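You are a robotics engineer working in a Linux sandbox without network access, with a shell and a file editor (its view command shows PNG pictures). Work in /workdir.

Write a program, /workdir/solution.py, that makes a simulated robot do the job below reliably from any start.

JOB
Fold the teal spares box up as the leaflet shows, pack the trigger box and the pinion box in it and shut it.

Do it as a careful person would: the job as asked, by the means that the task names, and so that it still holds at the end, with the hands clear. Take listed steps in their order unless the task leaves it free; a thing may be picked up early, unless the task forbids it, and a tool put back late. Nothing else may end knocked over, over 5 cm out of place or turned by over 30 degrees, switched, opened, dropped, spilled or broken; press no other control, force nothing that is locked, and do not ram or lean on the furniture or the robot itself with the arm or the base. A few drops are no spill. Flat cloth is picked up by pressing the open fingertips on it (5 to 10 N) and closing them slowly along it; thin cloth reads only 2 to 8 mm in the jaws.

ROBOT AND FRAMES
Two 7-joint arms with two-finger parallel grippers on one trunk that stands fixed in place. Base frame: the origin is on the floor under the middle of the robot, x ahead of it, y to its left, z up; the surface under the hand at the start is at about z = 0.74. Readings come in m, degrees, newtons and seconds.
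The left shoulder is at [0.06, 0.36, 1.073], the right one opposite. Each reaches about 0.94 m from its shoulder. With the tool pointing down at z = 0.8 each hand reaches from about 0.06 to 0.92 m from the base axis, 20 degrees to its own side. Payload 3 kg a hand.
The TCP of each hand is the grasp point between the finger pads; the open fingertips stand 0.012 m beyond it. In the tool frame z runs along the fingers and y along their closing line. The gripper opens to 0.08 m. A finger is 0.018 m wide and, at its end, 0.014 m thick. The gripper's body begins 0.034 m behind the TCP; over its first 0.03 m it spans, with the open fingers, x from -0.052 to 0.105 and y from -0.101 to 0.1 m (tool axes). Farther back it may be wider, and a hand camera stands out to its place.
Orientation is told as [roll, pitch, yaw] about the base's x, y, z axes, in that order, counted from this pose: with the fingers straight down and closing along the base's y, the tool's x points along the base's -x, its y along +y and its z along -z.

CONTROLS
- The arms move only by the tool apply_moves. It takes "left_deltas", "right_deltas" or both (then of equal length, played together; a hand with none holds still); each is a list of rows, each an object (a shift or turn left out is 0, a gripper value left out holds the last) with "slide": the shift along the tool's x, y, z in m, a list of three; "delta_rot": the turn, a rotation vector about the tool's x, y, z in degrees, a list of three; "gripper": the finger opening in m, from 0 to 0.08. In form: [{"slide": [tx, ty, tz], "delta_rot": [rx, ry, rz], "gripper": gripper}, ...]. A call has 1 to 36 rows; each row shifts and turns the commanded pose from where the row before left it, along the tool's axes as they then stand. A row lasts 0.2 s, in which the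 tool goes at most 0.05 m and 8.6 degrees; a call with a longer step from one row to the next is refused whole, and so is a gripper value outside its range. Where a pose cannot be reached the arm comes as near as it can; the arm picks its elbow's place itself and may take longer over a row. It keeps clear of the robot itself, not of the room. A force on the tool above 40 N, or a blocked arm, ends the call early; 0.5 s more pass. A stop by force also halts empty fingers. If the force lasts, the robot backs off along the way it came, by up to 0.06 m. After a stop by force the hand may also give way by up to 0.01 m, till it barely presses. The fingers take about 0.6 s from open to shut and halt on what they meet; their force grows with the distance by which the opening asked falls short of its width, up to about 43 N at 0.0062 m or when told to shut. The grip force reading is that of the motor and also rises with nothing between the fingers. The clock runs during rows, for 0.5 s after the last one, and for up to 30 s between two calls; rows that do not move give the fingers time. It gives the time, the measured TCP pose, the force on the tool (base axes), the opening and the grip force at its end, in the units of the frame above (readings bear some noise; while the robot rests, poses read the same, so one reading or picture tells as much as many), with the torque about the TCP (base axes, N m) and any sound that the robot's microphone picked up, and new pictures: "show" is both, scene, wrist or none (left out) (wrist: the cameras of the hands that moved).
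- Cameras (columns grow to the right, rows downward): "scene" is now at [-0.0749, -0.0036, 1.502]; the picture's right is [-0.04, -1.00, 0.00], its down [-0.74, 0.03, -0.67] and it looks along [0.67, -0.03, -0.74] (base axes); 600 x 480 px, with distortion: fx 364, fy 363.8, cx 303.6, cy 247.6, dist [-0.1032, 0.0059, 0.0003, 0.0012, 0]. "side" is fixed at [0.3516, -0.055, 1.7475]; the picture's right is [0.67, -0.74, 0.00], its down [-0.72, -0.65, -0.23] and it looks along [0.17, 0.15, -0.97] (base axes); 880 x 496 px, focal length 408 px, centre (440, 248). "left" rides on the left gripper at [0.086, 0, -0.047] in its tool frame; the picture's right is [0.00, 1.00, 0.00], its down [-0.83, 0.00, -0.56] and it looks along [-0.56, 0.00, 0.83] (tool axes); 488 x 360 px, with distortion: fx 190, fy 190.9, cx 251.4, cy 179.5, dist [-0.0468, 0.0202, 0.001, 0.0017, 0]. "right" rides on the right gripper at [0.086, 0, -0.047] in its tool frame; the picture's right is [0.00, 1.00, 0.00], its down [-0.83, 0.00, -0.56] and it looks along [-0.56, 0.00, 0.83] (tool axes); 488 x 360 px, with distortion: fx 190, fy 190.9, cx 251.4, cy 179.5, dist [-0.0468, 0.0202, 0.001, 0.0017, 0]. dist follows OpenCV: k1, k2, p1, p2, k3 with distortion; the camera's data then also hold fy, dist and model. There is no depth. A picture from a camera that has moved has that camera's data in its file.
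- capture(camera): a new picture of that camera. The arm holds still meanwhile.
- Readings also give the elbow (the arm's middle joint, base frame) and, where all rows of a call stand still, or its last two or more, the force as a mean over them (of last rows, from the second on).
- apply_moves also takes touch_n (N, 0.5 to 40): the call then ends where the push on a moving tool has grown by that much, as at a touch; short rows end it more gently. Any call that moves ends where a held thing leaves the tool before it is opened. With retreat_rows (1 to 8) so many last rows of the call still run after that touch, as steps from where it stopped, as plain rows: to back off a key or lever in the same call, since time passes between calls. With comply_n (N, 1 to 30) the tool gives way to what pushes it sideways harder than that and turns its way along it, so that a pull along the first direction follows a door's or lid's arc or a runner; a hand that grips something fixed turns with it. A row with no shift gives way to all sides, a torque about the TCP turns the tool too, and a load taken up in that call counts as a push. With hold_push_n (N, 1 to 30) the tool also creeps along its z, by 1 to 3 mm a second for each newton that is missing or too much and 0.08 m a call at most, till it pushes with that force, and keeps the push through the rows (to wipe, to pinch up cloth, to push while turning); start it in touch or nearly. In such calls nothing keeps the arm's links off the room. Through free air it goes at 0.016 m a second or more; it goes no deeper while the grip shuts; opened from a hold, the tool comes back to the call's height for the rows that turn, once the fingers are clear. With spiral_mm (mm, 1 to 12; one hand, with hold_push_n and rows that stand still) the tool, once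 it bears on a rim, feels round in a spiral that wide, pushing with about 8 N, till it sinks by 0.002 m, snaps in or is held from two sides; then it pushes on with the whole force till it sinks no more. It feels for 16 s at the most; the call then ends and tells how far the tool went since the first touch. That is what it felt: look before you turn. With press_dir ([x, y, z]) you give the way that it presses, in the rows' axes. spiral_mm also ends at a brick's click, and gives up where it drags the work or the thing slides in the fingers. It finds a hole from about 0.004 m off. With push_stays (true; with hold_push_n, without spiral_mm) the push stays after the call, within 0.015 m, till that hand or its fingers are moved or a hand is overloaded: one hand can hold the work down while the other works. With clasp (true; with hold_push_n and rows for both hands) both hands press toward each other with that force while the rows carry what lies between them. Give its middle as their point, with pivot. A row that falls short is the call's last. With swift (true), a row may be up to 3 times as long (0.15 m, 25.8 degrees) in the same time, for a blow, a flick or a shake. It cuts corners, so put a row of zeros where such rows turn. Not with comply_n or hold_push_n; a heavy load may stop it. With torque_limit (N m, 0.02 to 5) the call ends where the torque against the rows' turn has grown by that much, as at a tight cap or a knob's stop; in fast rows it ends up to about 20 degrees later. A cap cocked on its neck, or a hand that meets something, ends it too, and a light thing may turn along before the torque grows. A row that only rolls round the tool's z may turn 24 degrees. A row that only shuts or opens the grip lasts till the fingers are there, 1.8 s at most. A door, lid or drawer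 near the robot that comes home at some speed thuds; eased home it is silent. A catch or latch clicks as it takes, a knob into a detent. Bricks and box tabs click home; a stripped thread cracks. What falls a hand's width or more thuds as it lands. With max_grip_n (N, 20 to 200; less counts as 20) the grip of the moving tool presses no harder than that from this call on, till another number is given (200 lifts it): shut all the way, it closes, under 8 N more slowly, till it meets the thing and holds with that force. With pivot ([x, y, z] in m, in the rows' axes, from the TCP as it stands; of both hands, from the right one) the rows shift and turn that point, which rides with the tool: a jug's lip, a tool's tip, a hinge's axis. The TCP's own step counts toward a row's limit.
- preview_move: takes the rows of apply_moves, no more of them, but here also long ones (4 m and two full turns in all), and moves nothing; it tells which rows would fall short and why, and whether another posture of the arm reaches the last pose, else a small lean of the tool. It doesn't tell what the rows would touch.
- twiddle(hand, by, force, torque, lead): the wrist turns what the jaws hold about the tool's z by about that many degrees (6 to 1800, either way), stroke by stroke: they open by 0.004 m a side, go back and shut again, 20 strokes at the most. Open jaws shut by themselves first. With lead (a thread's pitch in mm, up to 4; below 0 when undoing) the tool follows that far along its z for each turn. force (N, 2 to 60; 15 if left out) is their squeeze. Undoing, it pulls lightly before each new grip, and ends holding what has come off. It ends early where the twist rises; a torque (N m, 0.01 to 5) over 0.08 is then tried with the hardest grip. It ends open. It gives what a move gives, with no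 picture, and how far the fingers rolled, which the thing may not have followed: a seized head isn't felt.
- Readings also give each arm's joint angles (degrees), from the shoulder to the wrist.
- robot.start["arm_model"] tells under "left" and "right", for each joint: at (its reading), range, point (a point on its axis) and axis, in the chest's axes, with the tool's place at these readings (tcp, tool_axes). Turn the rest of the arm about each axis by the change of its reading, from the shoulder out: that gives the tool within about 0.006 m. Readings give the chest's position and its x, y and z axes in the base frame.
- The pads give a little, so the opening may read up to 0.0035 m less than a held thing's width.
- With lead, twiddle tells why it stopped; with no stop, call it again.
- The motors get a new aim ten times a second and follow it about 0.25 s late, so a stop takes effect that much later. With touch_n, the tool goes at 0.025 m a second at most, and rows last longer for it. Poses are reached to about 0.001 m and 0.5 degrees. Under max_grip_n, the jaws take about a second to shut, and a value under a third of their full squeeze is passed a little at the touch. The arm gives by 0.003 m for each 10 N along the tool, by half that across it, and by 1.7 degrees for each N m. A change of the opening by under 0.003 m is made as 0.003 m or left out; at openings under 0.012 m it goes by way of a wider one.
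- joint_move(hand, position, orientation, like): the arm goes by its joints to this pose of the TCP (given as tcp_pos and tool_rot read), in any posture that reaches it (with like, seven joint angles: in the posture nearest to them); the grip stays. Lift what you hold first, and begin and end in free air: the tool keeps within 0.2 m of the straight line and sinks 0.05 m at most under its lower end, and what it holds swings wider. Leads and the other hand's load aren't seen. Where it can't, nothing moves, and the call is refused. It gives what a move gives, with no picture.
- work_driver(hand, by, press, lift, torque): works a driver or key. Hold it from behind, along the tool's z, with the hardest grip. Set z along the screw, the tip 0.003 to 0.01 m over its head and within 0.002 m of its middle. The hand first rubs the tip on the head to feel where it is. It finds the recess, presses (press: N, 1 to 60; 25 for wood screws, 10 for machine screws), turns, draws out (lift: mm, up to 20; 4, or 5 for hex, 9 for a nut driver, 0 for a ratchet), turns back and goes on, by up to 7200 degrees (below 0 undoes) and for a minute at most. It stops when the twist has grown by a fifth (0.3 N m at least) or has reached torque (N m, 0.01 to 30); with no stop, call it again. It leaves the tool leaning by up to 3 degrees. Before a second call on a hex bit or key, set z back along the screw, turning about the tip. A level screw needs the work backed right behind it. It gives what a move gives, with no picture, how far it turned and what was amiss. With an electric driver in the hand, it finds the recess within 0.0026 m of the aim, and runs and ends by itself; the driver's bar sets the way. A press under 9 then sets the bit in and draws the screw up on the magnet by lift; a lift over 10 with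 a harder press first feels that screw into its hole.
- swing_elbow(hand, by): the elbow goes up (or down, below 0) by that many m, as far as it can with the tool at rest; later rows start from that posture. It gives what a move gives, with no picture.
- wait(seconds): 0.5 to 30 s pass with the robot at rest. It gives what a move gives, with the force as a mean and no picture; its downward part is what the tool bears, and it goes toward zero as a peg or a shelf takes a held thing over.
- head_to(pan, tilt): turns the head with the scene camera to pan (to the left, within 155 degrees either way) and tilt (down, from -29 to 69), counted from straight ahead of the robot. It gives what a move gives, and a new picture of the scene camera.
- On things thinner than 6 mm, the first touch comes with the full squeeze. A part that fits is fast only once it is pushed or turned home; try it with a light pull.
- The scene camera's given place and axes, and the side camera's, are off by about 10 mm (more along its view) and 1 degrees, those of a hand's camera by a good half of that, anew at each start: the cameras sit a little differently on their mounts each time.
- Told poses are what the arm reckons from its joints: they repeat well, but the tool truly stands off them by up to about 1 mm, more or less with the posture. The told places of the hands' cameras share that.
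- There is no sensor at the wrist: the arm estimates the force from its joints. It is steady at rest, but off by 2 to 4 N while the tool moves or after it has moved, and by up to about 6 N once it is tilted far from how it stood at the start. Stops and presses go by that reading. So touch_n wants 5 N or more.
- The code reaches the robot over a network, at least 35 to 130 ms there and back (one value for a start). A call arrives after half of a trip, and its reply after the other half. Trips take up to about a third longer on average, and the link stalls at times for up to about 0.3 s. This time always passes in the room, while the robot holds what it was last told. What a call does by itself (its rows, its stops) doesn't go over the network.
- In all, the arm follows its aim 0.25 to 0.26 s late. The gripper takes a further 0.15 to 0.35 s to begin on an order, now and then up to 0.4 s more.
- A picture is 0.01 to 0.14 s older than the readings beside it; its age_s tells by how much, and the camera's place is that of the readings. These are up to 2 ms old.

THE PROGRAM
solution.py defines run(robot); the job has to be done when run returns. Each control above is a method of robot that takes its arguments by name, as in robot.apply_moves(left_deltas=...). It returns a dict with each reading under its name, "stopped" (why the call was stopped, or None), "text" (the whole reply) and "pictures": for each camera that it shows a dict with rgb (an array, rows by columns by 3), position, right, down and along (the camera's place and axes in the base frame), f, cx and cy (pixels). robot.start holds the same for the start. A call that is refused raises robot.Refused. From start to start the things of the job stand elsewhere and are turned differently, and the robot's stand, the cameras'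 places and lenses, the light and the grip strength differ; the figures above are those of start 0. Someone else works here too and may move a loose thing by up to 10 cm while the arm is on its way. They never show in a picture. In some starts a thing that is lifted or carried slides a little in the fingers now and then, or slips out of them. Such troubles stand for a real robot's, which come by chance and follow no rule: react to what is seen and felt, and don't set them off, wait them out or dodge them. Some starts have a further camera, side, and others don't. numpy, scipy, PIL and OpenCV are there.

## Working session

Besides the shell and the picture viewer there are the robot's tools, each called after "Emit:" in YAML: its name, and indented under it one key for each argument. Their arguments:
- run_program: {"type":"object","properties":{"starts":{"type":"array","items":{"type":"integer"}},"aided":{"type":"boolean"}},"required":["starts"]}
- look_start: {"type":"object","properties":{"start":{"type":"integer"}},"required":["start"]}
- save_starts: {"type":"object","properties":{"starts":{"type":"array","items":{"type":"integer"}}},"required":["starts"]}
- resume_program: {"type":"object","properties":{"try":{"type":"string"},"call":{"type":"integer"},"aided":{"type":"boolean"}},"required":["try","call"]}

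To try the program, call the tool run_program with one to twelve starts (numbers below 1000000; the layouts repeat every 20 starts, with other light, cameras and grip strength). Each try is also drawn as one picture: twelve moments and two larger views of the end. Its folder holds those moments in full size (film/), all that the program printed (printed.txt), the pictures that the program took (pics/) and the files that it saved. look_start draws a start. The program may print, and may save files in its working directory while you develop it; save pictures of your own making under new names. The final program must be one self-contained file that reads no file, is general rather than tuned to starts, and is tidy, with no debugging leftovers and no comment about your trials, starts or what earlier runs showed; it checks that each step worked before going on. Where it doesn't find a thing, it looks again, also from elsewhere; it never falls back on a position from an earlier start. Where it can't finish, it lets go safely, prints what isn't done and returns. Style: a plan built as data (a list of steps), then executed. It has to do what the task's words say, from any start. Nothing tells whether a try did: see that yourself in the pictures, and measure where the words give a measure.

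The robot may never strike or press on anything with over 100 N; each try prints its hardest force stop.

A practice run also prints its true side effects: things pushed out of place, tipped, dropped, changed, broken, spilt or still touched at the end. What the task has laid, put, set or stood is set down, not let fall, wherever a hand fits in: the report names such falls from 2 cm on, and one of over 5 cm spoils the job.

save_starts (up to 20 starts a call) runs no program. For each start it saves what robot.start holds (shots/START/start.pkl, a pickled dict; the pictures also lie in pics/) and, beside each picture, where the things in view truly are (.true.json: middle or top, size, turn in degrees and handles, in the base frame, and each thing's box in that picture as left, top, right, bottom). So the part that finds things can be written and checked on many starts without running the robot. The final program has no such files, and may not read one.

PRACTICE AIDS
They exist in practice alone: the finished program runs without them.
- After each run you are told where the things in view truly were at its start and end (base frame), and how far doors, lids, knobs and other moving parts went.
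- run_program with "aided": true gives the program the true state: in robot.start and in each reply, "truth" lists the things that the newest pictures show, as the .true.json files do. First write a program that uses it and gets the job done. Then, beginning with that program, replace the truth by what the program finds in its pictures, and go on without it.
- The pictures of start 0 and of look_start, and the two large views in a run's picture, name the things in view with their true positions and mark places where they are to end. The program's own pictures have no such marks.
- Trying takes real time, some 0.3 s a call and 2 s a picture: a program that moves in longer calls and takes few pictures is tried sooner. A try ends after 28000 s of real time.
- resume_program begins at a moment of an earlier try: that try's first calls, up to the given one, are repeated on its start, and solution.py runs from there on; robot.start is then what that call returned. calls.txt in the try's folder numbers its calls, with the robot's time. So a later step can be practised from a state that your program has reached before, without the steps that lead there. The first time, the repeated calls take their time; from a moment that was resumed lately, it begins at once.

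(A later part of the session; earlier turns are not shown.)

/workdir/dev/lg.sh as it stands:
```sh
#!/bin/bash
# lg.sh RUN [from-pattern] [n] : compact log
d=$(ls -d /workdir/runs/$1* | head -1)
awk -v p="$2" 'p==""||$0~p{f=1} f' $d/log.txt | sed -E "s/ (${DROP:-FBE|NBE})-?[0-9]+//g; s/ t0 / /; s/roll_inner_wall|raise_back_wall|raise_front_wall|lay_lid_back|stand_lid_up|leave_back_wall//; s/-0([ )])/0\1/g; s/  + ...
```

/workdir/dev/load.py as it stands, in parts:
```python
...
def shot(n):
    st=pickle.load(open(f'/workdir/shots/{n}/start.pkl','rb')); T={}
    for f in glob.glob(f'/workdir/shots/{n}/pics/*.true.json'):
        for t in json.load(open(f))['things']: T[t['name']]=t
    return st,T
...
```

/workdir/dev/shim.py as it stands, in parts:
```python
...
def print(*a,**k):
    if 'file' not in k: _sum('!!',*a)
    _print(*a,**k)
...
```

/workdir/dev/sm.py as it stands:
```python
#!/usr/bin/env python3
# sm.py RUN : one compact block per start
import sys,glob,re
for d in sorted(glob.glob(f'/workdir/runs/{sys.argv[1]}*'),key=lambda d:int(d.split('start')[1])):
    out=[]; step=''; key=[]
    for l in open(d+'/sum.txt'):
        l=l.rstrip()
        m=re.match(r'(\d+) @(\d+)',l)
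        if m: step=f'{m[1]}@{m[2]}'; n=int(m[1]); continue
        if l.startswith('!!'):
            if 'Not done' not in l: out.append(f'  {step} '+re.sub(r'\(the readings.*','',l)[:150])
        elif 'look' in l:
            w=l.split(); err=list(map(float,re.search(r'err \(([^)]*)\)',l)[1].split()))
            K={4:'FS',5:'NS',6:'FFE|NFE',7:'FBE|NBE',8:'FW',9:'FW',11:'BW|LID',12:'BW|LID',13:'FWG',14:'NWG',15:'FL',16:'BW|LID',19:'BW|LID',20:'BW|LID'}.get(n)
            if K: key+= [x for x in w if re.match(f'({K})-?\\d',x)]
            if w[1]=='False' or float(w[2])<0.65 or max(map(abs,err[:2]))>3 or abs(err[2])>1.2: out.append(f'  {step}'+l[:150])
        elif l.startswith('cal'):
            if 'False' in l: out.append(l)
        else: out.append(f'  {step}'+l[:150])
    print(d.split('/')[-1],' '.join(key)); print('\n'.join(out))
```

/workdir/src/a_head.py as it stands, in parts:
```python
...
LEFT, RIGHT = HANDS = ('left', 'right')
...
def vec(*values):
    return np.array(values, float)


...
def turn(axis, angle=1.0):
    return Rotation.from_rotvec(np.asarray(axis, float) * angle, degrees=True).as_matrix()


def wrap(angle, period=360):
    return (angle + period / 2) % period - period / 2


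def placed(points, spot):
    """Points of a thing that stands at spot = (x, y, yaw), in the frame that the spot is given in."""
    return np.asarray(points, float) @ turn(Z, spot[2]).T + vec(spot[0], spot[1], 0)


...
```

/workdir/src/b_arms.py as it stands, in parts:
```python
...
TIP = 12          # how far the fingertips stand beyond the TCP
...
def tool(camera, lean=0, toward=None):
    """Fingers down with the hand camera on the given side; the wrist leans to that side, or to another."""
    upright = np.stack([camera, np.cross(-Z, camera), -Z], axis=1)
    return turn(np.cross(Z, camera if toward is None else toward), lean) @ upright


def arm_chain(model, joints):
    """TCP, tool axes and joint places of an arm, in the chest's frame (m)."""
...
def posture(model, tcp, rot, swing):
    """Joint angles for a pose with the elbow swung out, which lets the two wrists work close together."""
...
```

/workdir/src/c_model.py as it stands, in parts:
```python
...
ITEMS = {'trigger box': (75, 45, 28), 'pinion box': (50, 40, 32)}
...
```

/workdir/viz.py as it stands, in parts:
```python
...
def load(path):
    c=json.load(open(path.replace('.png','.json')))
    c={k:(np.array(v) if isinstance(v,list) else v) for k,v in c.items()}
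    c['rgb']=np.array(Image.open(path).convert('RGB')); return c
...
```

```bash
cd /workdir; python3 dev/sm.py 068; DROP="FBE|NBE" W=170 dev/lg.sh 068_start17 "^## 9" 95
```

```text
068_start1 
  2@7 !! calibrate the cameras: it found no way there; nothing moved
  2@7 !! calibrate the cameras: it found no way there; nothing moved
  2@7 !! calibrate the cameras: it found no way there; nothing moved
  2@7 !! Could not calibrate the cameras: it found no way there; nothing moved
068_start3 FS89/87 NS89/90 FFE81/82 NFE83/84 FBE83/82 NBE87/87 FW59/49 FW88/89 BW45/44 LID44/45 BW3/2 LID6/6 FWG92/90 NWG89/90 FL62/64 BW45/45 LID23/23 BW90/87 LID87/92 BW90/87 LID88/93
  17@357 !! pack the trigger box: the fingers met something on their way down to the trigger box
  17@357  item trigger box right None (740 -210 8)
  17@357  item trigger box right ('(0.5 6.0 -0.3)', (75, 45, 28)) (544 109 99)
  18@392  item pinion box right ('(-1.7 3.8 -3.5)', (50, 40, 32)) (486 52 99)
  20@436 !! The spares box is folded, packed and shut.
068_start5 FS88/87 NS89/89 FFE81/84 NFE82/85 FBE82/80 NBE83/86 FW61/50 FW88/89 BW46/44 LID47/48 BW3/2 LID6/6 FWG92/90 NWG89/90 FL62/65 BW45/45 LID22/23 BW89/87 LID89/92 BW89/87 LID89/93
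  3@26  item pinion box scene ('(3.4 -2.2 -10.1)', (50, 40, 32)) (618 -225 93)
  3@26  item pinion box scene ('(4.6 -2.9 -9.5)', (50, 40, 32)) (618 -225 93)
  3@26  item trigger box scene ('(3.5 -2.0 -0.2)', (75, 45, 28)) (536 -202 8)
  3@26  item pinion box scene ('(4.7 -2.6 -9.5)', (50, 40, 32)) (618 -225 93)
  11@223  look True 0.89 err (0.4 3.3 0.1) FFE84/90 NFE84/90 FBE89/85 NBE94/86 WT90/80 IW90/99 BW46/44 LID47/48
  17@358  item trigger box right ('(-1.1 4.5 -0.4)', (75, 45, 28)) (544 107 99)
  18@377  item pinion box scene None (618 -225 93)
  18@377  item pinion box right ('(-3.2 4.2 -2.9)', (50, 40, 32)) (485 47 99)
  20@423 !! The spares box is folded, packed and shut.
068_start9 FS87/87 NS89/89 FFE82/83 NFE84/85 FBE81/80 NBE86/86 FW55/49 FW89/89 BW46/43 LID43/45 BW3/2 LID6/6 FWG91/90 NWG89/90 FL63/66 BW46/45 LID22/23 BW89/87 LID88/92 BW89/87 LID89/93
  3@26 !! make room: stopped in row 14 (right hand): the force on the tool passed its limit at 40 N 
  3@26 !! make room: stopped in row 5 (right hand): the force on the tool passed its limit at 40 N 
  20@449 !! The spares box is folded, packed and shut.
068_start15 FS87/87 NS88/88 FFE81/82 NFE83/85 FBE82/82 NBE87/89 FW58/49 FW89/89 BW46/44 LID43/45 BW3/3 LID6/7 FWG91/91 NWG90/90 FL62/65 BW46/45 LID22/22 BW89/87 LID88/92 BW90/87 LID88/93
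  17@343  item trigger box right ('(-0.3 4.7 -0.7)', (75, 45, 28)) (542 110 -80)
  18@362  item pinion box right ('(-2.8 4.0 -3.3)', (50, 40, 32)) (485 50 99)
  20@406 !! The spares box is folded, packed and shut.
068_start17 FS88/86 NS87/88 FFE82/81 NFE82/82 FBE81/82 NBE86/86 FW53/50 FW90/51 FW54/51 FW90/89 BW46/43 LID45/47 BW2/2 LID7/6 FWG93/90 NWG88/90 FL62/64 BW46/45 LID21/22 BW89/87 LID88/92 BW89/87 LID88/93
  2@7 !! calibrate the cameras: it found no way there; nothing moved
  9@186 !! roll the inner wall over: stopped in row 3 (left hand): the force on the tool passed its limit at 40 N 
  9@186  look False 0.47 err (1.9 11.4 0.5) FS91/86 FW90/51 WT56/40
  9@186 !! roll the inner wall over: stopped in row 14 (right hand): the force on the tool passed its limit at 40 N 
  17@397  item trigger box right ('(-0.3 6.9 -0.4)', (75, 45, 28)) (630 39 99)
  18@416  item pinion box right ('(-4.0 6.2 -86.2)', (50, 40, 32)) (572 -20 99)
  20@460 !! The spares box is folded, packed and shut.
## 9 @186 roll the inner wall over
[187] :949 l(0 60 100) F(2 3 1) g80 b(-1 2 0) FS81 NS85 FFE81 NFE83 FW50 WT8 IW9 
[188] :950 l(0 61 13) F(-1 0 1) g80 b(-1 2 0) FS81 NS85 FFE81 NFE83 FW50 WT8 IW9 
[189] :950 l(0 61 3) F(-1 -1 2) g80 b(-1 2 0) FS81 NS85 FFE81 NFE83 FW50 WT8 IW9 TOUCH
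[190] :950 l(1 61 2) F(-5 4 26) g80 b(-1 2 0) FS81 NS85 FFE81 NFE83 FW50 WT8 IW9 
[191] :951 l(1 60 2) F(-5 4 27) g80 r(0 -178 60) F(-1 1 0) g40 b(-1 1 0) FS81 NS85 FFE81 NFE83 FW50 WT8 IW9 
[192] :952 l(1 60 2) F(-5 4 27) g80 r(0 -106 72) F(0 -2 -1) g40 b(-1 1 0) FS80 NS84 FFE89 NFE89 FW85 WT11 IW10 
[193] :953 l(1 60 2) F(-4 4 27) g80 r(0 -86 66) F(-2 -3 2) g39 b(-1 1 0) FS80 NS84 FFE93 NFE95 FW91 WT20 IW18 
[194] :954 l(1 60 2) F(-4 4 26) g80 r(1 -66 55) F(0 -1 4) g52 b(-1 1 0) FS80 NS83 FFE103 NFE112 FW92 WT43 IW21 
[195] :955 l(1 60 2) F(-5 5 29) g80 r(1 -63 45) F(0 -3 6) g48 b(-1 1 0) FS81 NS83 FFE99 NFE103 FW92 WT44 IW40 
[196] :957 l(-1 109 54) F(-1 1 1) g80 b(-1 2 0) FS82 NS83 FFE97 NFE99 FW91 WT46 IW40 
[197] :958 l(0 107 14) F(1 2 -1) g80 b(0 2 0) FS82 NS83 FFE97 NFE95 FW91 WT48 IW38 
[198] :958 l(0 108 3) F(1 0 1) g80 b(0 2 0) FS82 NS83 FFE97 NFE95 FW91 WT48 IW36 TOUCH
[199] :958 l(0 108 2) F(-6 7 28) g80 b(0 2 0) FS82 NS83 FFE97 NFE95 FW91 WT48 IW35 
[200] steadily:945 l(0 108 2) F(-6 6 30) g80 r(1 -60 38) F(0 0 6) g46 b(0 2 0) FS84 NS84 FFE96 NFE96 FW91 WT53 IW48 
[201] steadily:945 l(1 108 2) F(-7 7 31) g80 r(0 -63 25) F(2 2 4) g44 b(0 2 0) FS86 NS86 FFE94 NFE94 FW90 WT63 IW63 
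[202] steadily:945 l(1 108 2) F(-6 7 31) g80 r(-1 -65 17) F(0 2 2) g38 b(0 2 0) FS87 NS87 FFE89 NFE89 FW87 WT72 IW70 
[203] steadily:945 l(0 107 2) F(-6 6 30) g80 r(-1 -69 9) F(1 4 2) g31 b(0 2 0) FS88 NS88 FFE89 NFE89 FW88 WT72 IW82 
[204] steadily:945 l(1 107 2) F(-6 6 31) g80 r(-1 -70 6) F(1 4 3) g26 b(0 2 0) FS88 NS88 FFE89 NFE89 FW88 WT72 IW87 
[205] steadily:945 l(1 107 3) F(-5 5 30) g80 r(-1 -73 4) F(1 5 1) g20 b(0 2 0) FS88 NS88 FFE90 NFE90 FW89 WT73 IW96 
[206] steadily:945 r(0 -75 4) F(0 -1 0) g9 b(1 3 0) FS88 NS88 FFE90 NFE90 FW90 WT69 IW111 STOP stopped in row 3 (left hand): the force on the tool passed its limit at 40 
## !! roll the inner wall over: stopped in row 3 (left hand): the force on the tool passed its limit at 40 N 
[207] let_go:1147 l(1 106 3) F(-1 1 5) g80 b(1 3 0) FS88 NS88 FFE90 NFE90 FW90 WT69 IW112 
[208] let_go:1148 l(1 107 169) F(-1 0 0) g80 b(1 4 0) FS88 NS88 FFE90 NFE90 FW90 WT68 IW112 
[209] let_go:1147 r(-1 -74 5) F(1 0 2) g20 b(1 -1 0) FS88 NS88 FFE90 NFE90 FW89 WT63 IW103 
[210] let_go:1148 r(-1 -75 170) F(-1 0 0) g21 b(1 -8 -1) t18 FS88 NS88 FFE90 NFE90 FW89 WT61 IW103 BW-2 LID-1 
[211] stand_aside:706 l(450 430 280) F(-1 1 0) g80 r(422 -431 281) F(0 0 1) g80 b(589 14 7) FS88 NS88 FFE90 NFE90 FW89 WT61 IW103 FL1 
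[212] T inspect:744 r(0 -130 170) F(0 0 0) g80 b(-38 -61 -2) FS86 NS88 FFE84 NFE86 FW51 WT40 IW62 FL1 
[213] T inspect:745 l(0 199 170) F(-1 -1 -1) g80 b(-38 -61 -2) FS86 NS88 FFE84 NFE86 FW51 WT40 IW62 FL1 
## look False 0.47 err (1.9 11.4 0.5) FS91/86 FW90/51 WT56/40
[217] stand_aside:706 l(450 430 279) F(-1 0 2) g80 r(421 -430 280) F(0 0 0) g80 b(589 14 7) FS86 NS88 FFE84 NFE86 FW51 WT40 IW62 FL1 
[220] T inspect:744 r(1 -130 170) F(-1 1 2) g80 b(0 2 0) FS86 NS88 FFE84 NFE86 FW51 WT40 IW62 FL1 
[221] T inspect:745 l(0 200 170) F(-2 2 1) g80 b(0 2 0) FS86 NS88 FFE84 NFE86 FW51 WT40 IW62 FL1 
## look True 0.85 err (1.6 -2.3 0.5) FFE80/84 FW54/51 WT56/40
[225] :960 l(0 109 100) F(1 1 2) g80 b(-2 2 0) FS86 NS88 FFE84 NFE86 FW51 WT40 IW62 FL1 
[226] :961 l(0 108 13) F(1 0 0) g80 b(-2 2 0) FS86 NS88 FFE84 NFE86 FW51 WT40 IW62 FL1 
[227] :961 l(0 107 3) F(1 1 0) g80 b(-2 2 0) FS86 NS88 FFE84 NFE86 FW51 WT40 IW62 FL1 TOUCH
[228] :961 l(1 107 2) F(-4 8 28) g80 b(-2 2 0) FS86 NS88 FFE84 NFE86 FW51 WT40 IW62 FL1 
[229] :962 l(1 107 2) F(-5 9 31) g80 r(0 -111 43) F(0 0 0) g80 b(-2 2 0) FS86 NS88 FFE84 NFE86 FW51 WT40 IW62 FL1 
[230] :963 l(1 107 2) F(-5 8 30) g80 r(0 -54 43) F(1 -2 1) g80 b(-2 2 0) FS84 NS87 FFE86 NFE87 FW70 WT40 IW62 FL1 
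[231] steadily:945 l(1 107 2) F(-4 6 30) g80 r(0 -62 33) F(0 0 2) g45 b(-2 2 0) FS84 NS87 FFE88 NFE89 FW83 WT45 IW70 FL1 
[232] steadily:945 l(1 107 2) F(-5 8 30) g80 r(0 -63 26) F(-1 0 2) g42 b(-2 2 0) FS86 NS87 FFE89 NFE89 FW85 WT48 IW81 FL1 
[233] steadily:945 l(1 107 2) F(-5 7 30) g80 r(0 -65 18) F(0 3 1) g38 b(-1 1 0) t1 FS86 NS87 FFE89 NFE89 FW86 WT47 IW90 FL1 
[234] steadily:945 l(1 107 3) F(-4 6 30) g80 r(0 -68 11) F(0 3 0) g31 b(-1 1 0) FS87 NS87 FFE89 NFE89 FW88 WT50 IW101 FL1 
[235] steadily:945 l(1 107 2) F(-4 6 30) g80 r(0 -70 8) F(1 1 0) g26 b(-1 1 0) FS87 NS87 FFE89 NFE89 FW88 WT54 IW104 FL1 
[236] steadily:945 l(1 107 2) F(-4 6 30) g80 r(0 -73 7) F(-1 4 0) g19 b(-1 1 0) t1 FS88 NS88 FFE90 NFE90 FW89 WT58 IW109 BW1 FL1 
[237] steadily:945 l(1 106 3) F(-4 5 30) g80 r(0 -76 7) F(1 7 0) g9 b(-1 1 0) t1 FS88 NS88 FFE90 NFE90 FW90 WT63 IW117 BW1 FL1 
[238] steadily:945 l(1 106 3) F(-4 5 30) g80 r(0 -77 7) F(0 5 0) g9 b(-1 1 0) t1 FS88 NS88 FFE90 NFE90 FW90 WT63 IW117 BW1 FL1 
[239] :971 l(1 106 3) F(-3 4 29) g80 r(0 -77 4) F(-7 1 23) g9 b(-1 1 0) FS88 NS88 FFE90 NFE90 FW90 WT65 IW115 FL1 
[240] :973 r(1 -77 5) F(2 1 3) g9 CLICKCLICK b(2 0 0) FS89 NS89 FFE90 NFE90 FW90 WT90 IW90 FL1 STOP stopped in row 14 (right hand): the force on the tool passed its limit
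## !! roll the inner wall over: stopped in row 14 (right hand): the force on the tool passed its limit at 40 N 
[241] let_go:1147 l(3 107 3) F(0 2 3) g80 b(2 0 0) FS89 NS89 FFE90 NFE90 FW90 WT90 IW90 FL1 
[242] let_go:1148 l(3 107 169) F(0 0 2) g80 b(2 1 0) FS89 NS89 FFE90 NFE90 FW90 WT90 IW90 FL1 
[243] let_go:1147 r(1 -77 6) F(2 1 1) g19 b(2 1 0) FS89 NS89 FFE90 NFE90 FW89 WT89 IW90 FL1 
[244] let_go:1148 r(1 -76 168) F(1 2 0) g19 b(2 1 0) FS89 NS89 FFE90 NFE90 FW89 WT89 IW90 FL1 
[245] stand_aside:706 l(450 430 281) F(0 1 0) g80 r(422 -430 282) F(0 1 2) g80 b(594 13 8) FS89 NS89 FFE90 NFE90 FW89 WT89 IW90 FL1 
[246] T inspect:744 r(0 -130 169) F(-1 0 0) g80 b(2 1 0) FS89 NS89 FFE90 NFE90 FW89 WT89 IW90 FL1 
[247] T inspect:745 l(0 200 171) F(-1 2 1) g80 b(2 1 1) FS89 NS89 FFE90 NFE90 FW89 WT89 IW90 FL1 
## look True 0.91 err (1.8 -1.6 -0.1) FFE81/90 FW90/89 WT56/89 IW58/90
## 10 @250 seat its tabs
[251] seat_tabs:981 r(0 -78 62) F(-1 1 1) g80 b(-2 2 0) FS89 NS89 FFE90 NFE90 FW89 WT89 IW90 FL1 
[252] seat_tabs:982 r(0 -78 48) F(0 0 1) g80 b(-2 2 0) FS89 NS89 FFE90 NFE90 FW89 WT89 IW90 FL1 TOUCH
[253] seat_tabs:984 r(1 -78 48) F(-2 0 10) g80 b(-2 2 0) FS89 NS89 FFE90 NFE90 FW90 WT89 IW90 FL1 
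[254] seat_tabs:984 r(1 -77 48) F(-5 -2 21) g80 b(-1 2 0) FS89 NS89 FFE90 NFE90 FW91 WT89 IW90 FL1 
[255] seat_tabs:984 r(1 -77 48) F(-6 -3 26) g80 b(-1 2 0) FS89 NS89 FFE90 NFE90 FW91 WT89 IW90 FL1 
[256] seat_tabs:986 r(0 -77 139) F(-1 1 0) g80 b(-1 3 0) FS89 NS89 FFE90 NFE90 FW89 WT89 IW90 FL1 
[257] seat_tabs:986 r(0 -78 150) F(-1 1 0) g80 b(-1 3 0) FS89 NS89 FFE90 NFE90 FW89 WT89 IW90 FL1 
[258] T inspect:744 r(0 -129 170) F(0 0 1) g80 b(-1 3 0) FS89 NS89 FFE90 NFE90 FW89 WT89 IW90 FL1 
[259] T inspect:745 l(0 200 171) F(1 1 0) g80 b(-1 3 0) FS89 NS89 FFE90 NFE90 FW89 WT89 IW90 FL1 
## look True 0.92 err (1.7 -2.0 -0.2) FW89/89
## 11 @262 raise the back wall
[263] :1006 l(0 350 150) F(0 1 0) g80 b(-2 2 0) FS89 NS89 FFE90 NFE90 FW89 WT89 IW90 FL1 
[264] hold_base:989 r(1 -35 89) F(-1 1 1) g80 b(-2 2 0) FS89 NS89 FFE90 NFE90 FW89 WT89 IW90 FL1 
[265] hold_base:990 r(0 -35 13) F(1 0 1) g80 b(-2 2 0) FS89 NS89 FFE90 NFE90 FW89 WT89 IW90 FL1 
[266] hold_base:990 r(0 -35 3) F(0 2 3) g80 b(-2 2 0) FS89 NS89 FFE90 NFE90 FW89 WT89 IW90 FL1 TOUCH
[267] hold_base:990 r(0 -35 3) F(-7 -2 27) g80 b(-2 2 0) FS89 NS89 FFE90 NFE90 FW89 WT89 IW90 FL1 
[268] prise:805 l(-1 330 6) F(0 0 2) g80 r(0 -35 3) F(-8 -3 29) g80 b(-2 2 0) FS89 NS89 FFE90 NFE90 FW89 WT89 IW90 FL1 
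[269] prise:806 l(-1 330 0) F(-2 0 3) g80 r(1 -35 3) F(-7 -2 26) g80 b(-1 2 0) FS89 NS89 FFE90 NFE90 FW89 WT89 IW90 FL1 TOUCH
[270] prise:807 l(0 327 1) F(1 1 0) g80 r(1 -35 3) F(-8 -3 29) g80 b(-1 2 0) FS89 NS89 FFE90 NFE90 FW89 WT89 IW90 TOUCH
[271] prise:811 l(1 275 128) F(-2 10 8) g80 r(1 -37 3) F(-6 -3 28) g80 b(-1 -1 0) FS89 NS89 FFE90 NFE90 FW89 WT89 IW90 LID42 FL4 
[272] prise:812 l(1 330 126) F(0 0 3) g80 r(1 -37 3) F(-7 -4 29) g80 b(-1 -1 0) FS89 NS89 FFE90 NFE90 FW89 WT89 IW90 LID9 FL1 
[273] :1011 l(1 313 6) F(1 0 2) g80 r(1 -37 3) F(-6 -3 28) g80 b(-1 -1 0) FS89 NS89 FFE90 NFE90 FW89 WT89 IW90 LID9 FL1 
[274] :1012 l(2 145 136) F(2 -1 -1) g80 r(2 -37 3) F(-5 -2 28) g80 b(0 0 0) FS89 NS89 FFE90 NFE90 FW89 WT89 IW90 LID77 FL1 
[275] :1015 l(1 142 5) F(-1 2 0) g80 r(2 -36 3) F(-4 -1 28) g80 b(0 0 0) FS89 NS89 FFE90 NFE90 FW89 WT89 IW90 BW7 LID92 FL1 
[276] :1017 l(2 132 8) F(0 7 1) g80 r(2 -36 3) F(-4 -2 28) g80 b(0 0 0) FS89 NS89 FFE90 NFE90 FW89 WT88 IW90 BW14 LID92 FL1 
[277] :1019 l(2 113 34) F(-3 10 7) g80 r(2 -37 3) F(-3 -2 27) g80 b(0 -1 0) FS89 NS89 FFE90 NFE90 FW89 WT87 IW92 BW56 LID53 FL1 
[278] :1019 l(2 90 42) F(-2 5 13) g80 r(2 -37 3) F(-2 -2 27) g80 b(0 -1 0) FS89 NS89 FFE90 NFE90 FW89 WT87 IW92 BW88 LID25 FL1 
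[280] :998 l(1 330 269) F(-2 1 1) g80 r(3 -37 3) F(-3 -3 28) g80 b(0 -1 0) FS89 NS89 FFE90 NFE90 FW89 WT87 IW92 BW43 LID47 FL1 
[281] :1000 r(0 -37 42) F(0 0 0) g80 b(0 -1 0) FS89 NS89 FFE90 NFE90 FW89 WT87 IW92 BW43 LID47 FL1 
[282] :1000 r(0 -37 55) F(-1 0 2) g80 b(0 -1 0) FS89 NS89 FFE90 NFE90 FW89 WT87 IW92 BW43 LID47 FL1 
[283] :1001 r(0 -89 111) F(0 1 0) g80 b(0 -1 0) FS89 NS89 FFE90 NFE90 FW89 WT87 IW92 BW43 LID47 
[284] T inspect:744 r(0 -130 169) F(0 1 1) g80 b(1 1 0) FS89 NS89 FFE90 NFE90 FW89 WT87 IW92 BW43 LID47 
[285] T inspect:745 l(0 330 270) F(0 -1 1) g80 b(1 1 0) FS89 NS89 FFE90 NFE90 FW89 WT87 IW92 BW43 LID47 
## look True 0.85 err (1.8 1.0 0.7) FS93/89 NFE84/90/85/86 BW46/43 LID45/47
## 12 @288 lay the lid back
```

```bash
cd /workdir; W=170 dev/lg.sh 068_start9 "^## 3" 50; grep -i -n "stop" runs/068_start9/calls.txt | head; grep -n "Refus\|no way" -r runs/068_start1/*.txt | cut -c1-400 | head -5
```

```text
## 3 @26 make room
[27] stand_aside:706 l(450 430 280) F(1 0 0) g80 r(420 -430 279) F(0 0 -2) g80 b(469 8 -8) 
 item trigger box scene ('(1.1 -1.1 0.4)', (75, 45, 28)) (528 -239 97)
 item pinion box scene ('(1.2 -1.3 3.4)', (50, 40, 32)) (439 -253 -52)
 item trigger box scene ('(1.2 -1.2 0.4)', (75, 45, 28)) (528 -239 97)
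[32] stand_aside:706 l(450 430 280) F(1 -1 0) g80 r(420 -430 279) F(0 0 -2) g80 b(469 8 -8) 
 item pinion box scene ('(1.5 -1.3 2.2)', (50, 40, 32)) (439 -253 -52)
[34] T slide_blank:785 l(20 342 150) F(2 0 0) g80 b(1 1 0) 
[35] T slide_blank:785 r(0 -199 150) F(0 -1 0) g80 b(1 1 0) 
[36] slide_blank:786 l(20 342 12) F(2 -1 -1) g0 r(0 -199 12) F(1 0 0) g80 b(1 1 0) 
[37] slide_blank:788 l(20 342 4) F(1 0 1) g0 b(1 1 0) TOUCH
[38] slide_blank:788 r(0 -199 0) F(1 -1 -1) g80 b(1 1 0) STOP stopped in row 14 (right hand): the force on the tool passed its limit at 40 N 
## !! make room: stopped in row 14 (right hand): the force on the tool passed its limit at 40 N 
[39] let_go:1147 l(20 342 4) F(2 0 0) g10 b(1 1 0) 
[40] let_go:1148 l(20 342 170) F(2 0 -2) g10 b(1 1 0) 
[41] let_go:1147 r(0 -199 0) F(1 0 -2) g80 b(1 1 0) 
[42] let_go:1148 r(0 -198 169) F(0 0 -1) g80 b(1 1 0) 
[43] stand_aside:706 l(451 430 280) F(2 0 -2) g80 r(419 -430 281) F(0 2 -2) g80 b(469 8 -8) 
[44] T inspect:744 r(0 -130 170) F(1 0 -1) g80 b(1 1 0) 
[45] T inspect:745 l(0 200 170) F(0 0 0) g80 b(1 1 0) 
## look True 0.91 err (-0.9 -0.8 -0.0)
 item trigger box scene ('(1.6 -0.9 1.6)', (75, 45, 28)) (528 -239 97)
 item pinion box scene ('(1.5 -0.9 4.9)', (50, 40, 32)) (439 -253 -52)
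[51] stand_aside:706 l(450 431 280) F(1 -2 0) g80 r(419 -430 280) F(0 0 -1) g80 b(469 8 -8) 
 item trigger box scene ('(1.2 -1.3 0.9)', (75, 45, 28)) (528 -239 97)
[53] stand_aside:706 l(450 431 280) F(1 -2 0) g80 r(420 -431 280) F(0 0 -1) g80 b(469 8 -8) 
 item pinion box scene ('(1.3 -1.4 3.5)', (50, 40, 32)) (439 -253 -52)
[55] T slide_blank:785 l(20 342 150) F(1 -1 0) g80 b(1 1 0) 
[56] T slide_blank:785 r(-1 -199 150) F(0 0 0) g80 b(1 1 0) 
[57] slide_blank:786 l(20 341 12) F(2 0 0) g0 r(0 -199 12) F(-1 -1 -1) g80 b(1 1 0) 
[58] slide_blank:788 l(20 342 4) F(1 -2 1) g0 b(1 1 0) TOUCH
[59] slide_blank:788 r(0 -199 0) F(0 -1 0) g80 b(1 1 0) TOUCH
[60] slide_blank:789 l(20 331 5) F(2 4 1) g0 r(0 -187 0) F(-1 -6 0) g80 b(0 1 0) 
[61] slide_blank:791 l(11 340 5) F(1 1 -1) g0 r(8 -178 0) F(-3 -3 3) g80 b(1 10 2) STOP stopped in row 5 (right hand): the force on the tool passed its limit at 40 N 
## !! make room: stopped in row 5 (right hand): the force on the tool passed its limit at 40 N 
[62] let_go:1147 l(11 343 5) F(2 6 -1) g9 b(2 7 2) 
[63] let_go:1148 l(10 340 170) F(2 -1 -1) g10 b(2 10 2) FFE1 NFE1 FW1 
[64] let_go:1147 r(9 -179 0) F(0 0 -2) g80 b(2 10 2) FFE1 NFE1 FW1 
[65] let_go:1148 r(9 -178 170) F(0 0 -2) g80 b(2 10 2) FFE1 NFE1 FW1 
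[66] stand_aside:706 l(451 430 280) F(2 -1 -1) g79 r(420 -431 281) F(1 -1 -1) g80 b(471 16 -6) FFE1 NFE1 FW1 
[67] T inspect:744 r(0 -130 170) F(1 0 -1) g80 b(2 10 2) FFE1 NFE1 FW1 
[68] T inspect:745 l(1 200 170) F(0 0 0) g79 b(2 9 2) FFE1 NFE1 FW1 
## look True 0.90 err (-0.8 -0.5 -0.1)
 item trigger box scene ('(1.1 -1.1 0.4)', (75, 45, 28)) (528 -239 97)
 item pinion box scene ('(1.8 -1.0 4.2)', (50, 40, 32)) (439 -253 -52)
[74] stand_aside:706 l(450 431 280) F(2 0 -1) g79 r(419 -430 280) F(0 0 -2) g80 b(471 16 -6) FFE1 NFE1 FW1 
 item trigger box scene ('(1.2 -1.1 0.4)', (75, 45, 28)) (528 -239 97)
[76] stand_aside:706 l(450 431 280) F(2 0 -1) g79 r(419 -430 280) F(1 0 -2) g80 b(471 16 -6) FFE1 NFE1 FW1 
 item pinion box scene ('(1.2 -1.8 2.4)', (50, 40, 32)) (439 -253 -52)
[78] T slide_blank:785 l(20 342 150) F(2 0 -1) g79 b(1 1 0) FFE1 NFE1 FW1 
runs/068_start1/log.txt:12:## !! calibrate the cameras: it found no way there; nothing moved
runs/068_start1/log.txt:19:## !! calibrate the cameras: it found no way there; nothing moved
runs/068_start1/log.txt:26:## !! calibrate the cameras: it found no way there; nothing moved
runs/068_start1/log.txt:30:## !! Could not calibrate the cameras: it found no way there; nothing moved
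runs/068_start1/printed.txt:1:calibrate the cameras: it found no way there; nothing moved
```

```bash
cd /workdir; cat dev/load.py; cat runs/068_start1/calls.txt | cut -c1-220 | head -14; cat runs/068_start1/log.txt | cut -c1-200 | head -14; ls shots | tr '\n' ' '
```

```text
import glob,pickle,json,numpy as np,cv2,sys
from PIL import Image
src=''.join(open(f).read() for f in sorted(glob.glob('/workdir/src/[a-d]_*.py')))
exec(compile(src,'src','exec'))
class Fake:
    def __init__(s,pics): s.pics=pics
    def capture(s,camera): return {'pictures':s.pics}
def shot(n):
    st=pickle.load(open(f'/workdir/shots/{n}/start.pkl','rb')); T={}
    for f in glob.glob(f'/workdir/shots/{n}/pics/*.true.json'):
        for t in json.load(open(f))['things']: T[t['name']]=t
    return st,T
def pic(path):
    c=json.load(open(path.replace('.png','.json'))); c['rgb']=np.array(Image.open(path).convert('RGB')); return c
def tile(ims,cols,out):
    ims=list(ims)
    while len(ims)%cols: ims.append(ims[0]*0)
    Image.fromarray(np.vstack([np.hstack(ims[i:i+cols]) for i in range(0,len(ims),cols)]).clip(0,255).astype('uint8')).save(out)
1 2.0 s apply_moves
2 3.1 s head_to
3 3.2 s capture
4 7.5 s joint_move
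5 8.8 s apply_moves
6 13.6 s apply_moves
7 15.2 s apply_moves
8 16.1 s joint_move
9 16.1 s capture
10 17.3 s joint_move
11 17.4 s capture
12 18.7 s apply_moves
13 19.7 s apply_moves
14 22.8 s apply_moves
## 0 @0 find the blank
[1] stand_aside:706 l(450 430 280) F(-1 -0 -3) g80 r(420 -430 280) F(0 1 -2) g80  b(552 228 40) t0  
## 1 @3 feel the height of the bench
[4] T feel_bench:720 r(0 -35 200) F(-1 0 -3) g80  b(6 -7 -1) t0  
[5] feel_bench:721 r(0 -35 30) F(-3 -0 -3) g80  b(6 -7 -1) t0  
[6] feel_bench:722 r(0 -35 3) F(-2 -3 -1) g80  b(6 -7 -1) t0  TOUCH
[7] feel_bench:724 r(-0 -36 200) F(-0 -0 -3) g80  b(6 -7 -1) t0  
## 2 @7 calibrate the cameras
[8] T calibrate:732 r(-0 -50 190) F(-1 -1 -1) g80  b(6 -7 -1) t0  
[10] T calibrate:732 r(1 -200 190) F(-1 2 -1) g80  b(6 -7 -1) t0  
[12] T calibrate:732 r(1 -200 190) F(-1 2 -1) g80  b(6 -7 -1) t0  
## !! calibrate the cameras: it found no way there; nothing moved
[13] let_go:1147 l(59 212 280) F(-1 1 -1) g80  b(6 -7 -1) t0  
[14] let_go:1147 r(0 -200 190) F(-1 1 -1) g80  b(6 -7 -1) t0  
0 1 10 11 12 13 14 15 16 17 18 19 2 3 4 5 6 7 8 9 
```

View /workdir/runs/068_start1/film.png

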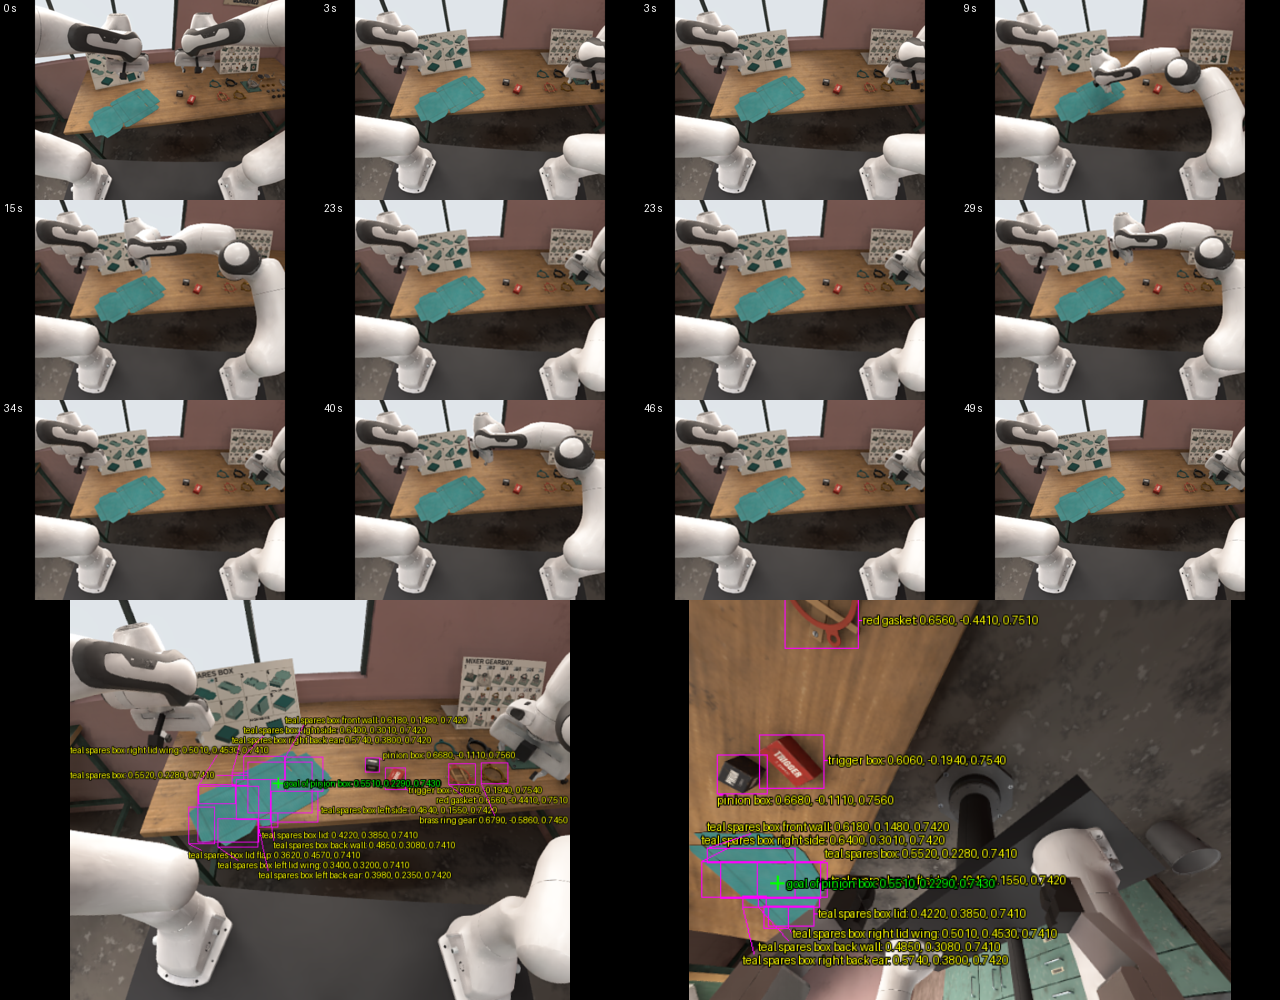

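```bash
cd /workdir; cat > dev/t2.py <<'E'
exec(open('dev/load.py').read())
np.set_printoptions(precision=0,suppress=True,linewidth=200)
st,T=shot(1); print(st['arm_model']['right']['range'])
for n in range(20):
    st,T=shot(n); b=T['teal spares box']; fw=T['teal spares box front wall']; c=np.array(b['centre'][:2])*1000
    d=c-np.array(fw['pivot'][:2])*1000; yaw=np.degrees(np.arctan2(d[1],d[0]))-90; fr=vec(*c,yaw)
    out=[]
    for hand,stations in ((RIGHT,((0,-50,-Y),(0,-200,-Y),(60,-20,-X),(60,-150,-X))),(LEFT,((40,220,Y),(20,100,Y),(80,200,-X),(60,50,-X)))):
        for x,y,cam in stations:
            at=placed(vec(x,y,190),fr)+Z*740; rot=turn(Z,yaw)@tool(cam); tcp=(at-rot[:,2]*TIP)/1000-st['chest position']
            q=posture(st['arm_model'][hand],tcp,rot,50); a,ax,pl=arm_chain(st['arm_model'][hand],q)
            out.append(f"{np.linalg.norm(a-tcp)*1000:.0f}/{q[3]:.0f}/{q[6]:.0f}")
    print(n,fr,*out,'|',*[np.array([*np.array(T[k]['centre'][:2])*1000]) for k in ITEMS])
E
python3 dev/t2.py
```

```text
[[-164.0, 164.0], [-99.0, 99.0], [-164.0, 164.0], [6.0, 174.0], [-164.0, 164.0], [-33.0, 179.0], [-209.0, 119.0]]Traceback (most recent call last):
  File "/workdir/dev/t2.py", line 5, in <module>
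    st,T=shot(n); b=T['teal spares box']; fw=T['teal spares box front wall']; c=np.array(b['centre'][:2])*1000
                                             ~^^^^^^^^^^^^^^^^^^^^^^^^^^^^^^
KeyError: 'teal spares box front wall'
```

```bash
cd /workdir; cat > dev/t2.py <<'E'
exec(open('dev/load.py').read())
np.set_printoptions(precision=0,suppress=True,linewidth=200)
def blank_of(T):
    b=T['teal spares box']; return vec(*np.array(b['centre'][:2])*1000,wrap(b['yaw'],180))
for n in range(20):
    st,T=shot(n); fr=blank_of(T); yaw=fr[2]
    out=[]
    for hand,stations in ((RIGHT,((0,-50,-Y),(0,-200,-Y),(60,-20,-X),(60,-150,-X))),(LEFT,((40,220,Y),(20,100,Y),(80,200,-X),(60,50,-X)))):
        for x,y,cam in stations:
            at=placed(vec(x,y,190),fr)+Z*740; rot=turn(Z,yaw)@tool(cam); tcp=(at-rot[:,2]*TIP)/1000-st['chest position']
            q=posture(st['arm_model'][hand],tcp,rot,50); a,ax,pl=arm_chain(st['arm_model'][hand],q)
            out.append(f"{np.linalg.norm(a-tcp)*1000:.0f}/{q[3]:.0f}/{q[6]:.0f}")
    print(n,fr,*out,'|',*[np.array([*np.array(T[k]['centre'][:2])*1000]) for k in ITEMS if k in T])
E
python3 dev/t2.py
```

```text
0 [639.  81.  34.] 0/77/-67 0/71/-80 0/49/17 0/42/5 0/133/-8 0/118/-1 0/124/79 0/103/85 | [ 681. -219.] [ 541. -186.]
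1 [552. 228.  40.] 0/64/-64 0/65/-75 8/27/8 5/27/-1 0/152/-18 0/142/-4 0/144/71 0/130/85 | [ 606. -194.] [ 668. -111.]
2 [487. 170.  28.] 0/96/-41 0/104/-52 0/76/43 0/87/37 0/157/-24 0/148/-8 0/149/66 0/137/82 | [577. -62.] [ 424. -129.]
3 [487. 151.  34.] 0/98/-48 0/102/-60 0/80/38 0/86/29 0/161/-14 0/149/2 0/153/75 0/138/91 | [ 748. -103.] [ 630. -184.]
4 [438. 151.  -6.] 0/113/1 0/136/-3 0/99/85 0/121/83 0/143/-56 0/146/-40 0/136/36 0/137/54 | [ 652. -145.] [ 555. -101.]
5 [450.  83.  -6.] 0/122/-2 0/142/-10 0/109/82 0/128/78 0/140/-48 0/140/-32 0/132/43 0/129/60 | [ 538. -160.] [ 618. -225.]
6 [479.  28.  12.] 0/122/-27 0/132/-40 0/108/59 0/118/50 0/145/-22 0/136/-9 0/137/67 0/124/79 | [ 502. -266.] [ 540. -185.]
7 [457. 115.  20.] 0/112/-30 0/122/-41 0/96/56 0/107/48 0/157/-25 0/148/-8 0/149/66 0/137/82 | [ 722. -102.] [ 513. -166.]
8 [447.  72. -11.] 0/124/4 0/146/-4 0/112/87 0/132/83 0/136/-51 0/138/-36 0/129/39 0/128/56 | [687. -98.] [ 533. -199.]
9 [469.   8.  -8.] 0/129/-5 0/147/-17 0/116/80 0/133/72 0/132/-43 0/129/-29 0/123/47 0/118/61 | [ 528. -239.] [ 439. -253.]
10 [463.  72.  15.] 0/118/-26 0/129/-39 0/104/59 0/115/51 0/152/-24 0/143/-9 0/144/66 0/131/81 | [ 646. -100.] [ 525. -241.]
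11 [509. 161.  -5.] 0/100/-8 0/124/-11 0/83/75 0/107/74 0/130/-58 0/134/-44 0/123/33 0/125/49 | [ 479. -107.] [ 619. -173.]
12 [480.  99.   9.] 0/113/-21 0/127/-31 0/97/64 0/112/58 0/145/-35 0/140/-20 0/137/55 0/129/71 | [ 498. -173.] [648. -92.]
13 [518.  62.   1.] 0/113/-17 0/129/-27 0/98/67 0/114/61 0/132/-41 0/129/-28 0/123/48 0/117/62 | [ 410. -211.] [ 589. -161.]
14 [518.  91.   9.] 0/108/-25 0/122/-35 0/91/59 0/106/53 0/138/-35 0/133/-22 0/130/54 0/122/68 | [ 633. -313.] [ 617. -157.]
15 [504.  52.  13.] 0/115/-29 0/125/-42 0/100/56 0/110/48 0/142/-25 0/134/-12 0/134/64 0/122/76 | [ 594. -252.] [ 418. -226.]
16 [477. 153.  25.] 0/102/-37 0/111/-48 0/83/48 0/94/41 0/157/-25 0/149/-8 0/149/65 0/137/82 | [ 713. -186.] [ 538. -103.]
17 [575. 183.  33.] 0/73/-58 0/77/-68 0/27/17 0/48/17 0/145/-20 0/135/-8 0/136/69 0/122/81 | [ 709. -160.] [ 591. -108.]
18 [551. 158.  20.] 0/88/-40 0/99/-49 0/64/43 0/80/38 0/140/-32 0/134/-19 0/132/58 0/122/71 | [604. -81.] [ 452. -156.]
19 [583. 124.  -1.] 0/92/-21 0/113/-26 0/71/61 0/94/60 0/118/-53 0/119/-41 0/109/36 0/108/50 | [ 628. -288.] [ 593. -130.]
```

```bash
cd /workdir; for s in 3 5 9 15; do echo "== $s"; DROP="FBE|NBE|FFE|NFE" W=150 dev/lg.sh 068_start$s "^## 9" 42 | grep -E "steadily|:96[5-9]|:97[0-9]|seat_tabs:984|look" | sed -E 's/l\([^)]*\) F\([^)]*\) g80 //' | tail -n +3; done
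```

```text
== 3
[194] steadily:945 r(-1 -65 19) F(-1 3 3) g38 b(-1 0 0) FS90 NS90 FW90 WT97 IW38 
[195] steadily:945 r(0 -69 12) F(-2 2 5) g30 b(-1 0 0) FS90 NS90 FW90 WT98 IW52 
[196] steadily:945 r(0 -70 9) F(-1 0 6) g26 b(-1 0 0) FS90 NS90 FW90 WT98 IW59 
[197] steadily:945 r(0 -72 9) F(-1 2 9) g21 b(-1 0 0) FS90 NS90 FW89 WT88 IW74 
[198] steadily:945 r(0 -79 10) F(-2 0 9) g9 b(-1 0 0) FS89 NS90 FW90 WT72 IW109 
[199] steadily:945 r(0 -79 10) F(-2 -1 10) g9 b(-1 0 0) FS89 NS90 FW90 WT72 IW109 
[200] :971 r(0 -79 10) F(-7 -4 24) g9 b(-1 0 0) FS89 NS90 FW90 WT72 IW108 
[201] :973 r(-2 -79 7) F(-15 -9 29) g9 b(-1 0 0) FS89 NS90 FW90 WT79 IW101 
[202] :975 r(1 -61 14) F(-2 0 1) g80 CLICKCLICK b(0 0 0) FS89 NS90 FW89 WT81 IW98 heard: click, click
[203] :976 r(2 -60 149) F(-1 0 3) g80 b(0 0 0) FS89 NS90 FW89 WT81 IW98 
[204] :977 b(0 0 0) FS89 NS90 FW89 WT81 IW98 
[205] :977 b(0 0 0) FS89 NS90 FW89 WT81 IW98 
## look True 0.87 err (1.4 -0.1 0.5) FW88/89 WT90/81 IW90/98
[213] seat_tabs:984 r(0 -77 48) F(-3 0 10) g80 b(-1 0 0) FS89 NS90 FW90 WT81 IW98 
[214] seat_tabs:984 r(0 -77 48) F(-5 -1 19) g80 b(-1 0 0) FS89 NS90 FW91 WT88 IW91 
[215] seat_tabs:984 r(0 -76 48) F(-7 -3 26) g80 b(-1 0 0) FS89 NS90 FW91 WT90 IW89 
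## look True 0.88 err (1.4 -0.4 0.6)/90 FW88/89
== 5
[194] steadily:945 r(0 -66 19) F(-3 -2 6) g37 b(0 -2 0) FS90 NS90 FW91 WT98 IW34 
[195] steadily:945 r(0 -69 13) F(-2 -2 6) g30 b(0 -2 0) FS90 NS90 FW91 WT98 IW50 
[196] steadily:945 r(1 -71 9) F(-1 -2 5) g27 b(0 -2 0) FS90 NS90 FW90 WT98 IW57 
[197] steadily:945 r(1 -73 9) F(-1 2 8) g24 b(0 -2 0) FS90 NS90 FW89 WT96 IW62 
[198] steadily:945 r(0 -76 10) F(-1 3 8) g20 b(0 -3 0) FS89 NS90 FW88 WT84 IW81 
[199] :969 r(0 -81 10) F(2 12 6) g9 b(-1 -3 0) FS89 NS90 FW90 WT72 IW108 
[200] steadily:945 r(0 -81 10) F(-4 3 18) g9 b(-1 -3 0) FS89 NS90 FW90 WT72 IW108 
[201] :971 r(0 -81 10) F(-7 1 25) g9 b(-1 -3 0) FS89 NS90 FW90 WT76 IW104 
[202] :973 r(-2 -82 7) F(-15 -1 30) g9 CLICKCLICK b(-1 -3 0) FS89 NS90 FW90 WT81 IW100 LID1 heard: click, click
[203] :975 r(1 -66 13) F(-1 -1 0) g80 b(0 -3 0) FS89 NS90 FW89 WT81 IW98 LID1 
[204] :976 r(1 -65 149) F(0 1 -1) g80 b(0 -3 0) FS89 NS90 FW89 WT81 IW98 LID1 
[205] :977 b(0 -3 0) FS89 NS90 FW89 WT81 IW98 
[206] :977 b(0 -3 0) FS89 NS90 FW89 WT81 IW98 
## look True 0.92 err (0.6 1.4 -0.2)/90/90 FW88/89 WT90/81 IW90/98
[214] seat_tabs:984 r(1 -77 49) F(-2 -1 10) g80 b(0 -1 0) FS89 NS90 FW90 WT81 IW98 
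[215] seat_tabs:984 r(1 -76 48) F(-5 -3 21) g80 b(0 -1 0) FS89 NS90 FW91 WT88 IW91 
[216] seat_tabs:984 r(1 -76 48) F(-3 -2 27) g80 b(0 -1 0) FS89 NS90 FW91 WT89 IW90 
== 9
[223] steadily:945 r(0 -66 19) F(1 3 1) g38 b(1 1 0) FS90 NS90 FW90 WT98 IW37 
[224] steadily:945 r(0 -69 11) F(-1 2 1) g30 b(1 0 0) FS90 NS90 FW90 WT98 IW53 
[225] steadily:945 r(0 -70 8) F(-1 2 2) g27 b(1 0 0) FS90 NS90 FW90 WT98 IW59 
[226] steadily:945 r(0 -74 8) F(-1 -4 10) g20 b(1 0 0) FS89 NS90 FW89 WT82 IW83 
[227] steadily:945 r(0 -79 9) F(-1 1 8) g9 b(1 0 0) FS88 NS90 FW90 WT72 IW108 
[228] steadily:945 r(0 -79 9) F(-2 -2 9) g9 b(1 0 0) FS88 NS90 FW90 WT73 IW108 
[229] :971 r(0 -79 9) F(-8 -5 25) g9 b(1 0 0) FS88 NS90 FW90 WT73 IW107 
[230] :973 r(-2 -79 7) F(-16 -7 28) g9 b(1 -1 0) FS89 NS90 FW90 WT78 IW103 
[231] :975 r(1 -62 14) F(1 -2 -3) g80 b(2 -1 0) FS89 NS90 FW89 WT80 IW99 
[232] :976 r(2 -63 150) F(0 -1 -2) g80 b(2 -1 0) FS89 NS90 FW89 WT80 IW99 
[233] :977 b(2 -1 0) FS89 NS90 FW89 WT80 IW99 
[234] :977 b(2 -1 0) FS89 NS90 FW89 WT80 IW99 
## look True 0.88 err (-0.5 -0.3 0.1) FW89/89 WT90/80 IW90/99
[242] seat_tabs:984 r(1 -77 49) F(-1 -1 10) g80 b(1 0 0) FS89 NS90 FW91 WT82 IW97 
[243] seat_tabs:984 r(1 -77 48) F(-3 -2 22) g80 b(1 0 0) FS89 NS90 FW91 WT88 IW91 
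[244] seat_tabs:984 r(1 -77 48) F(-4 -3 26) g80 b(1 1 0) FS89 NS90 FW91 WT90 IW90 
## look True 0.91 err (-0.2 -0.2 0.2) FW88/89
== 15
[179] steadily:945 r(0 -66 20) F(-2 -5 5) g36 b(1 0 0) FS90 NS90 FW91 WT98 IW36 
[180] steadily:945 r(0 -69 14) F(-3 1 2) g32 b(1 0 0) FS90 NS90 FW90 WT97 IW49 STOP stopped in row 3 (right hand): the held 
[181] steadily:945 r(0 -69 11) F(-1 0 4) g32 b(1 0 0) FS90 NS90 FW90 WT98 IW51 
[182] steadily:945 r(0 -71 8) F(0 -1 3) g27 b(1 0 0) FS90 NS90 FW90 WT98 IW58 
[183] steadily:945 r(0 -74 9) F(-5 0 7) g21 b(1 0 0) FS89 NS90 FW89 WT84 IW79 
[184] steadily:945 r(0 -80 9) F(-2 -2 9) g9 b(1 0 0) FS89 NS90 FW90 WT71 IW109 
[185] steadily:945 r(0 -80 9) F(-2 -2 10) g9 b(1 0 0) FS89 NS90 FW90 WT71 IW109 
[186] :971 r(0 -80 9) F(-7 -5 26) g9 b(1 0 0) FS89 NS90 FW90 WT72 IW108 
[187] :973 r(-2 -80 8) F(-15 -10 29) g9 b(1 0 0) FS89 NS90 FW90 WT77 IW103 
[188] :975 r(1 -62 13) F(-1 -3 -3) g80 CLICKCLICK b(1 0 0) FS89 NS90 FW89 WT81 IW98 heard: click, click
[189] :976 r(1 -61 150) F(-1 -2 -1) g80 b(1 0 0) FS89 NS90 FW89 WT81 IW98 
[190] :977 b(1 0 0) FS89 NS90 FW89 WT81 IW98 
[191] :977 b(1 0 0) FS89 NS90 FW89 WT81 IW98 
## look True 0.91 err (-0.2 -0.5 0.4) FW89/89 WT90/81 IW90/98
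[199] seat_tabs:984 r(1 -78 48) F(-3 -1 10) g80 b(0 1 0) FS89 NS90 FW90 WT82 IW98 
[200] seat_tabs:984 r(1 -77 48) F(-4 -3 20) g80 b(0 1 0) FS89 NS90 FW91 WT88 IW92 
[201] seat_tabs:984 r(1 -77 48) F(-5 -3 29) g80 b(0 1 0) FS89 NS90 FW91 WT89 IW90 
```

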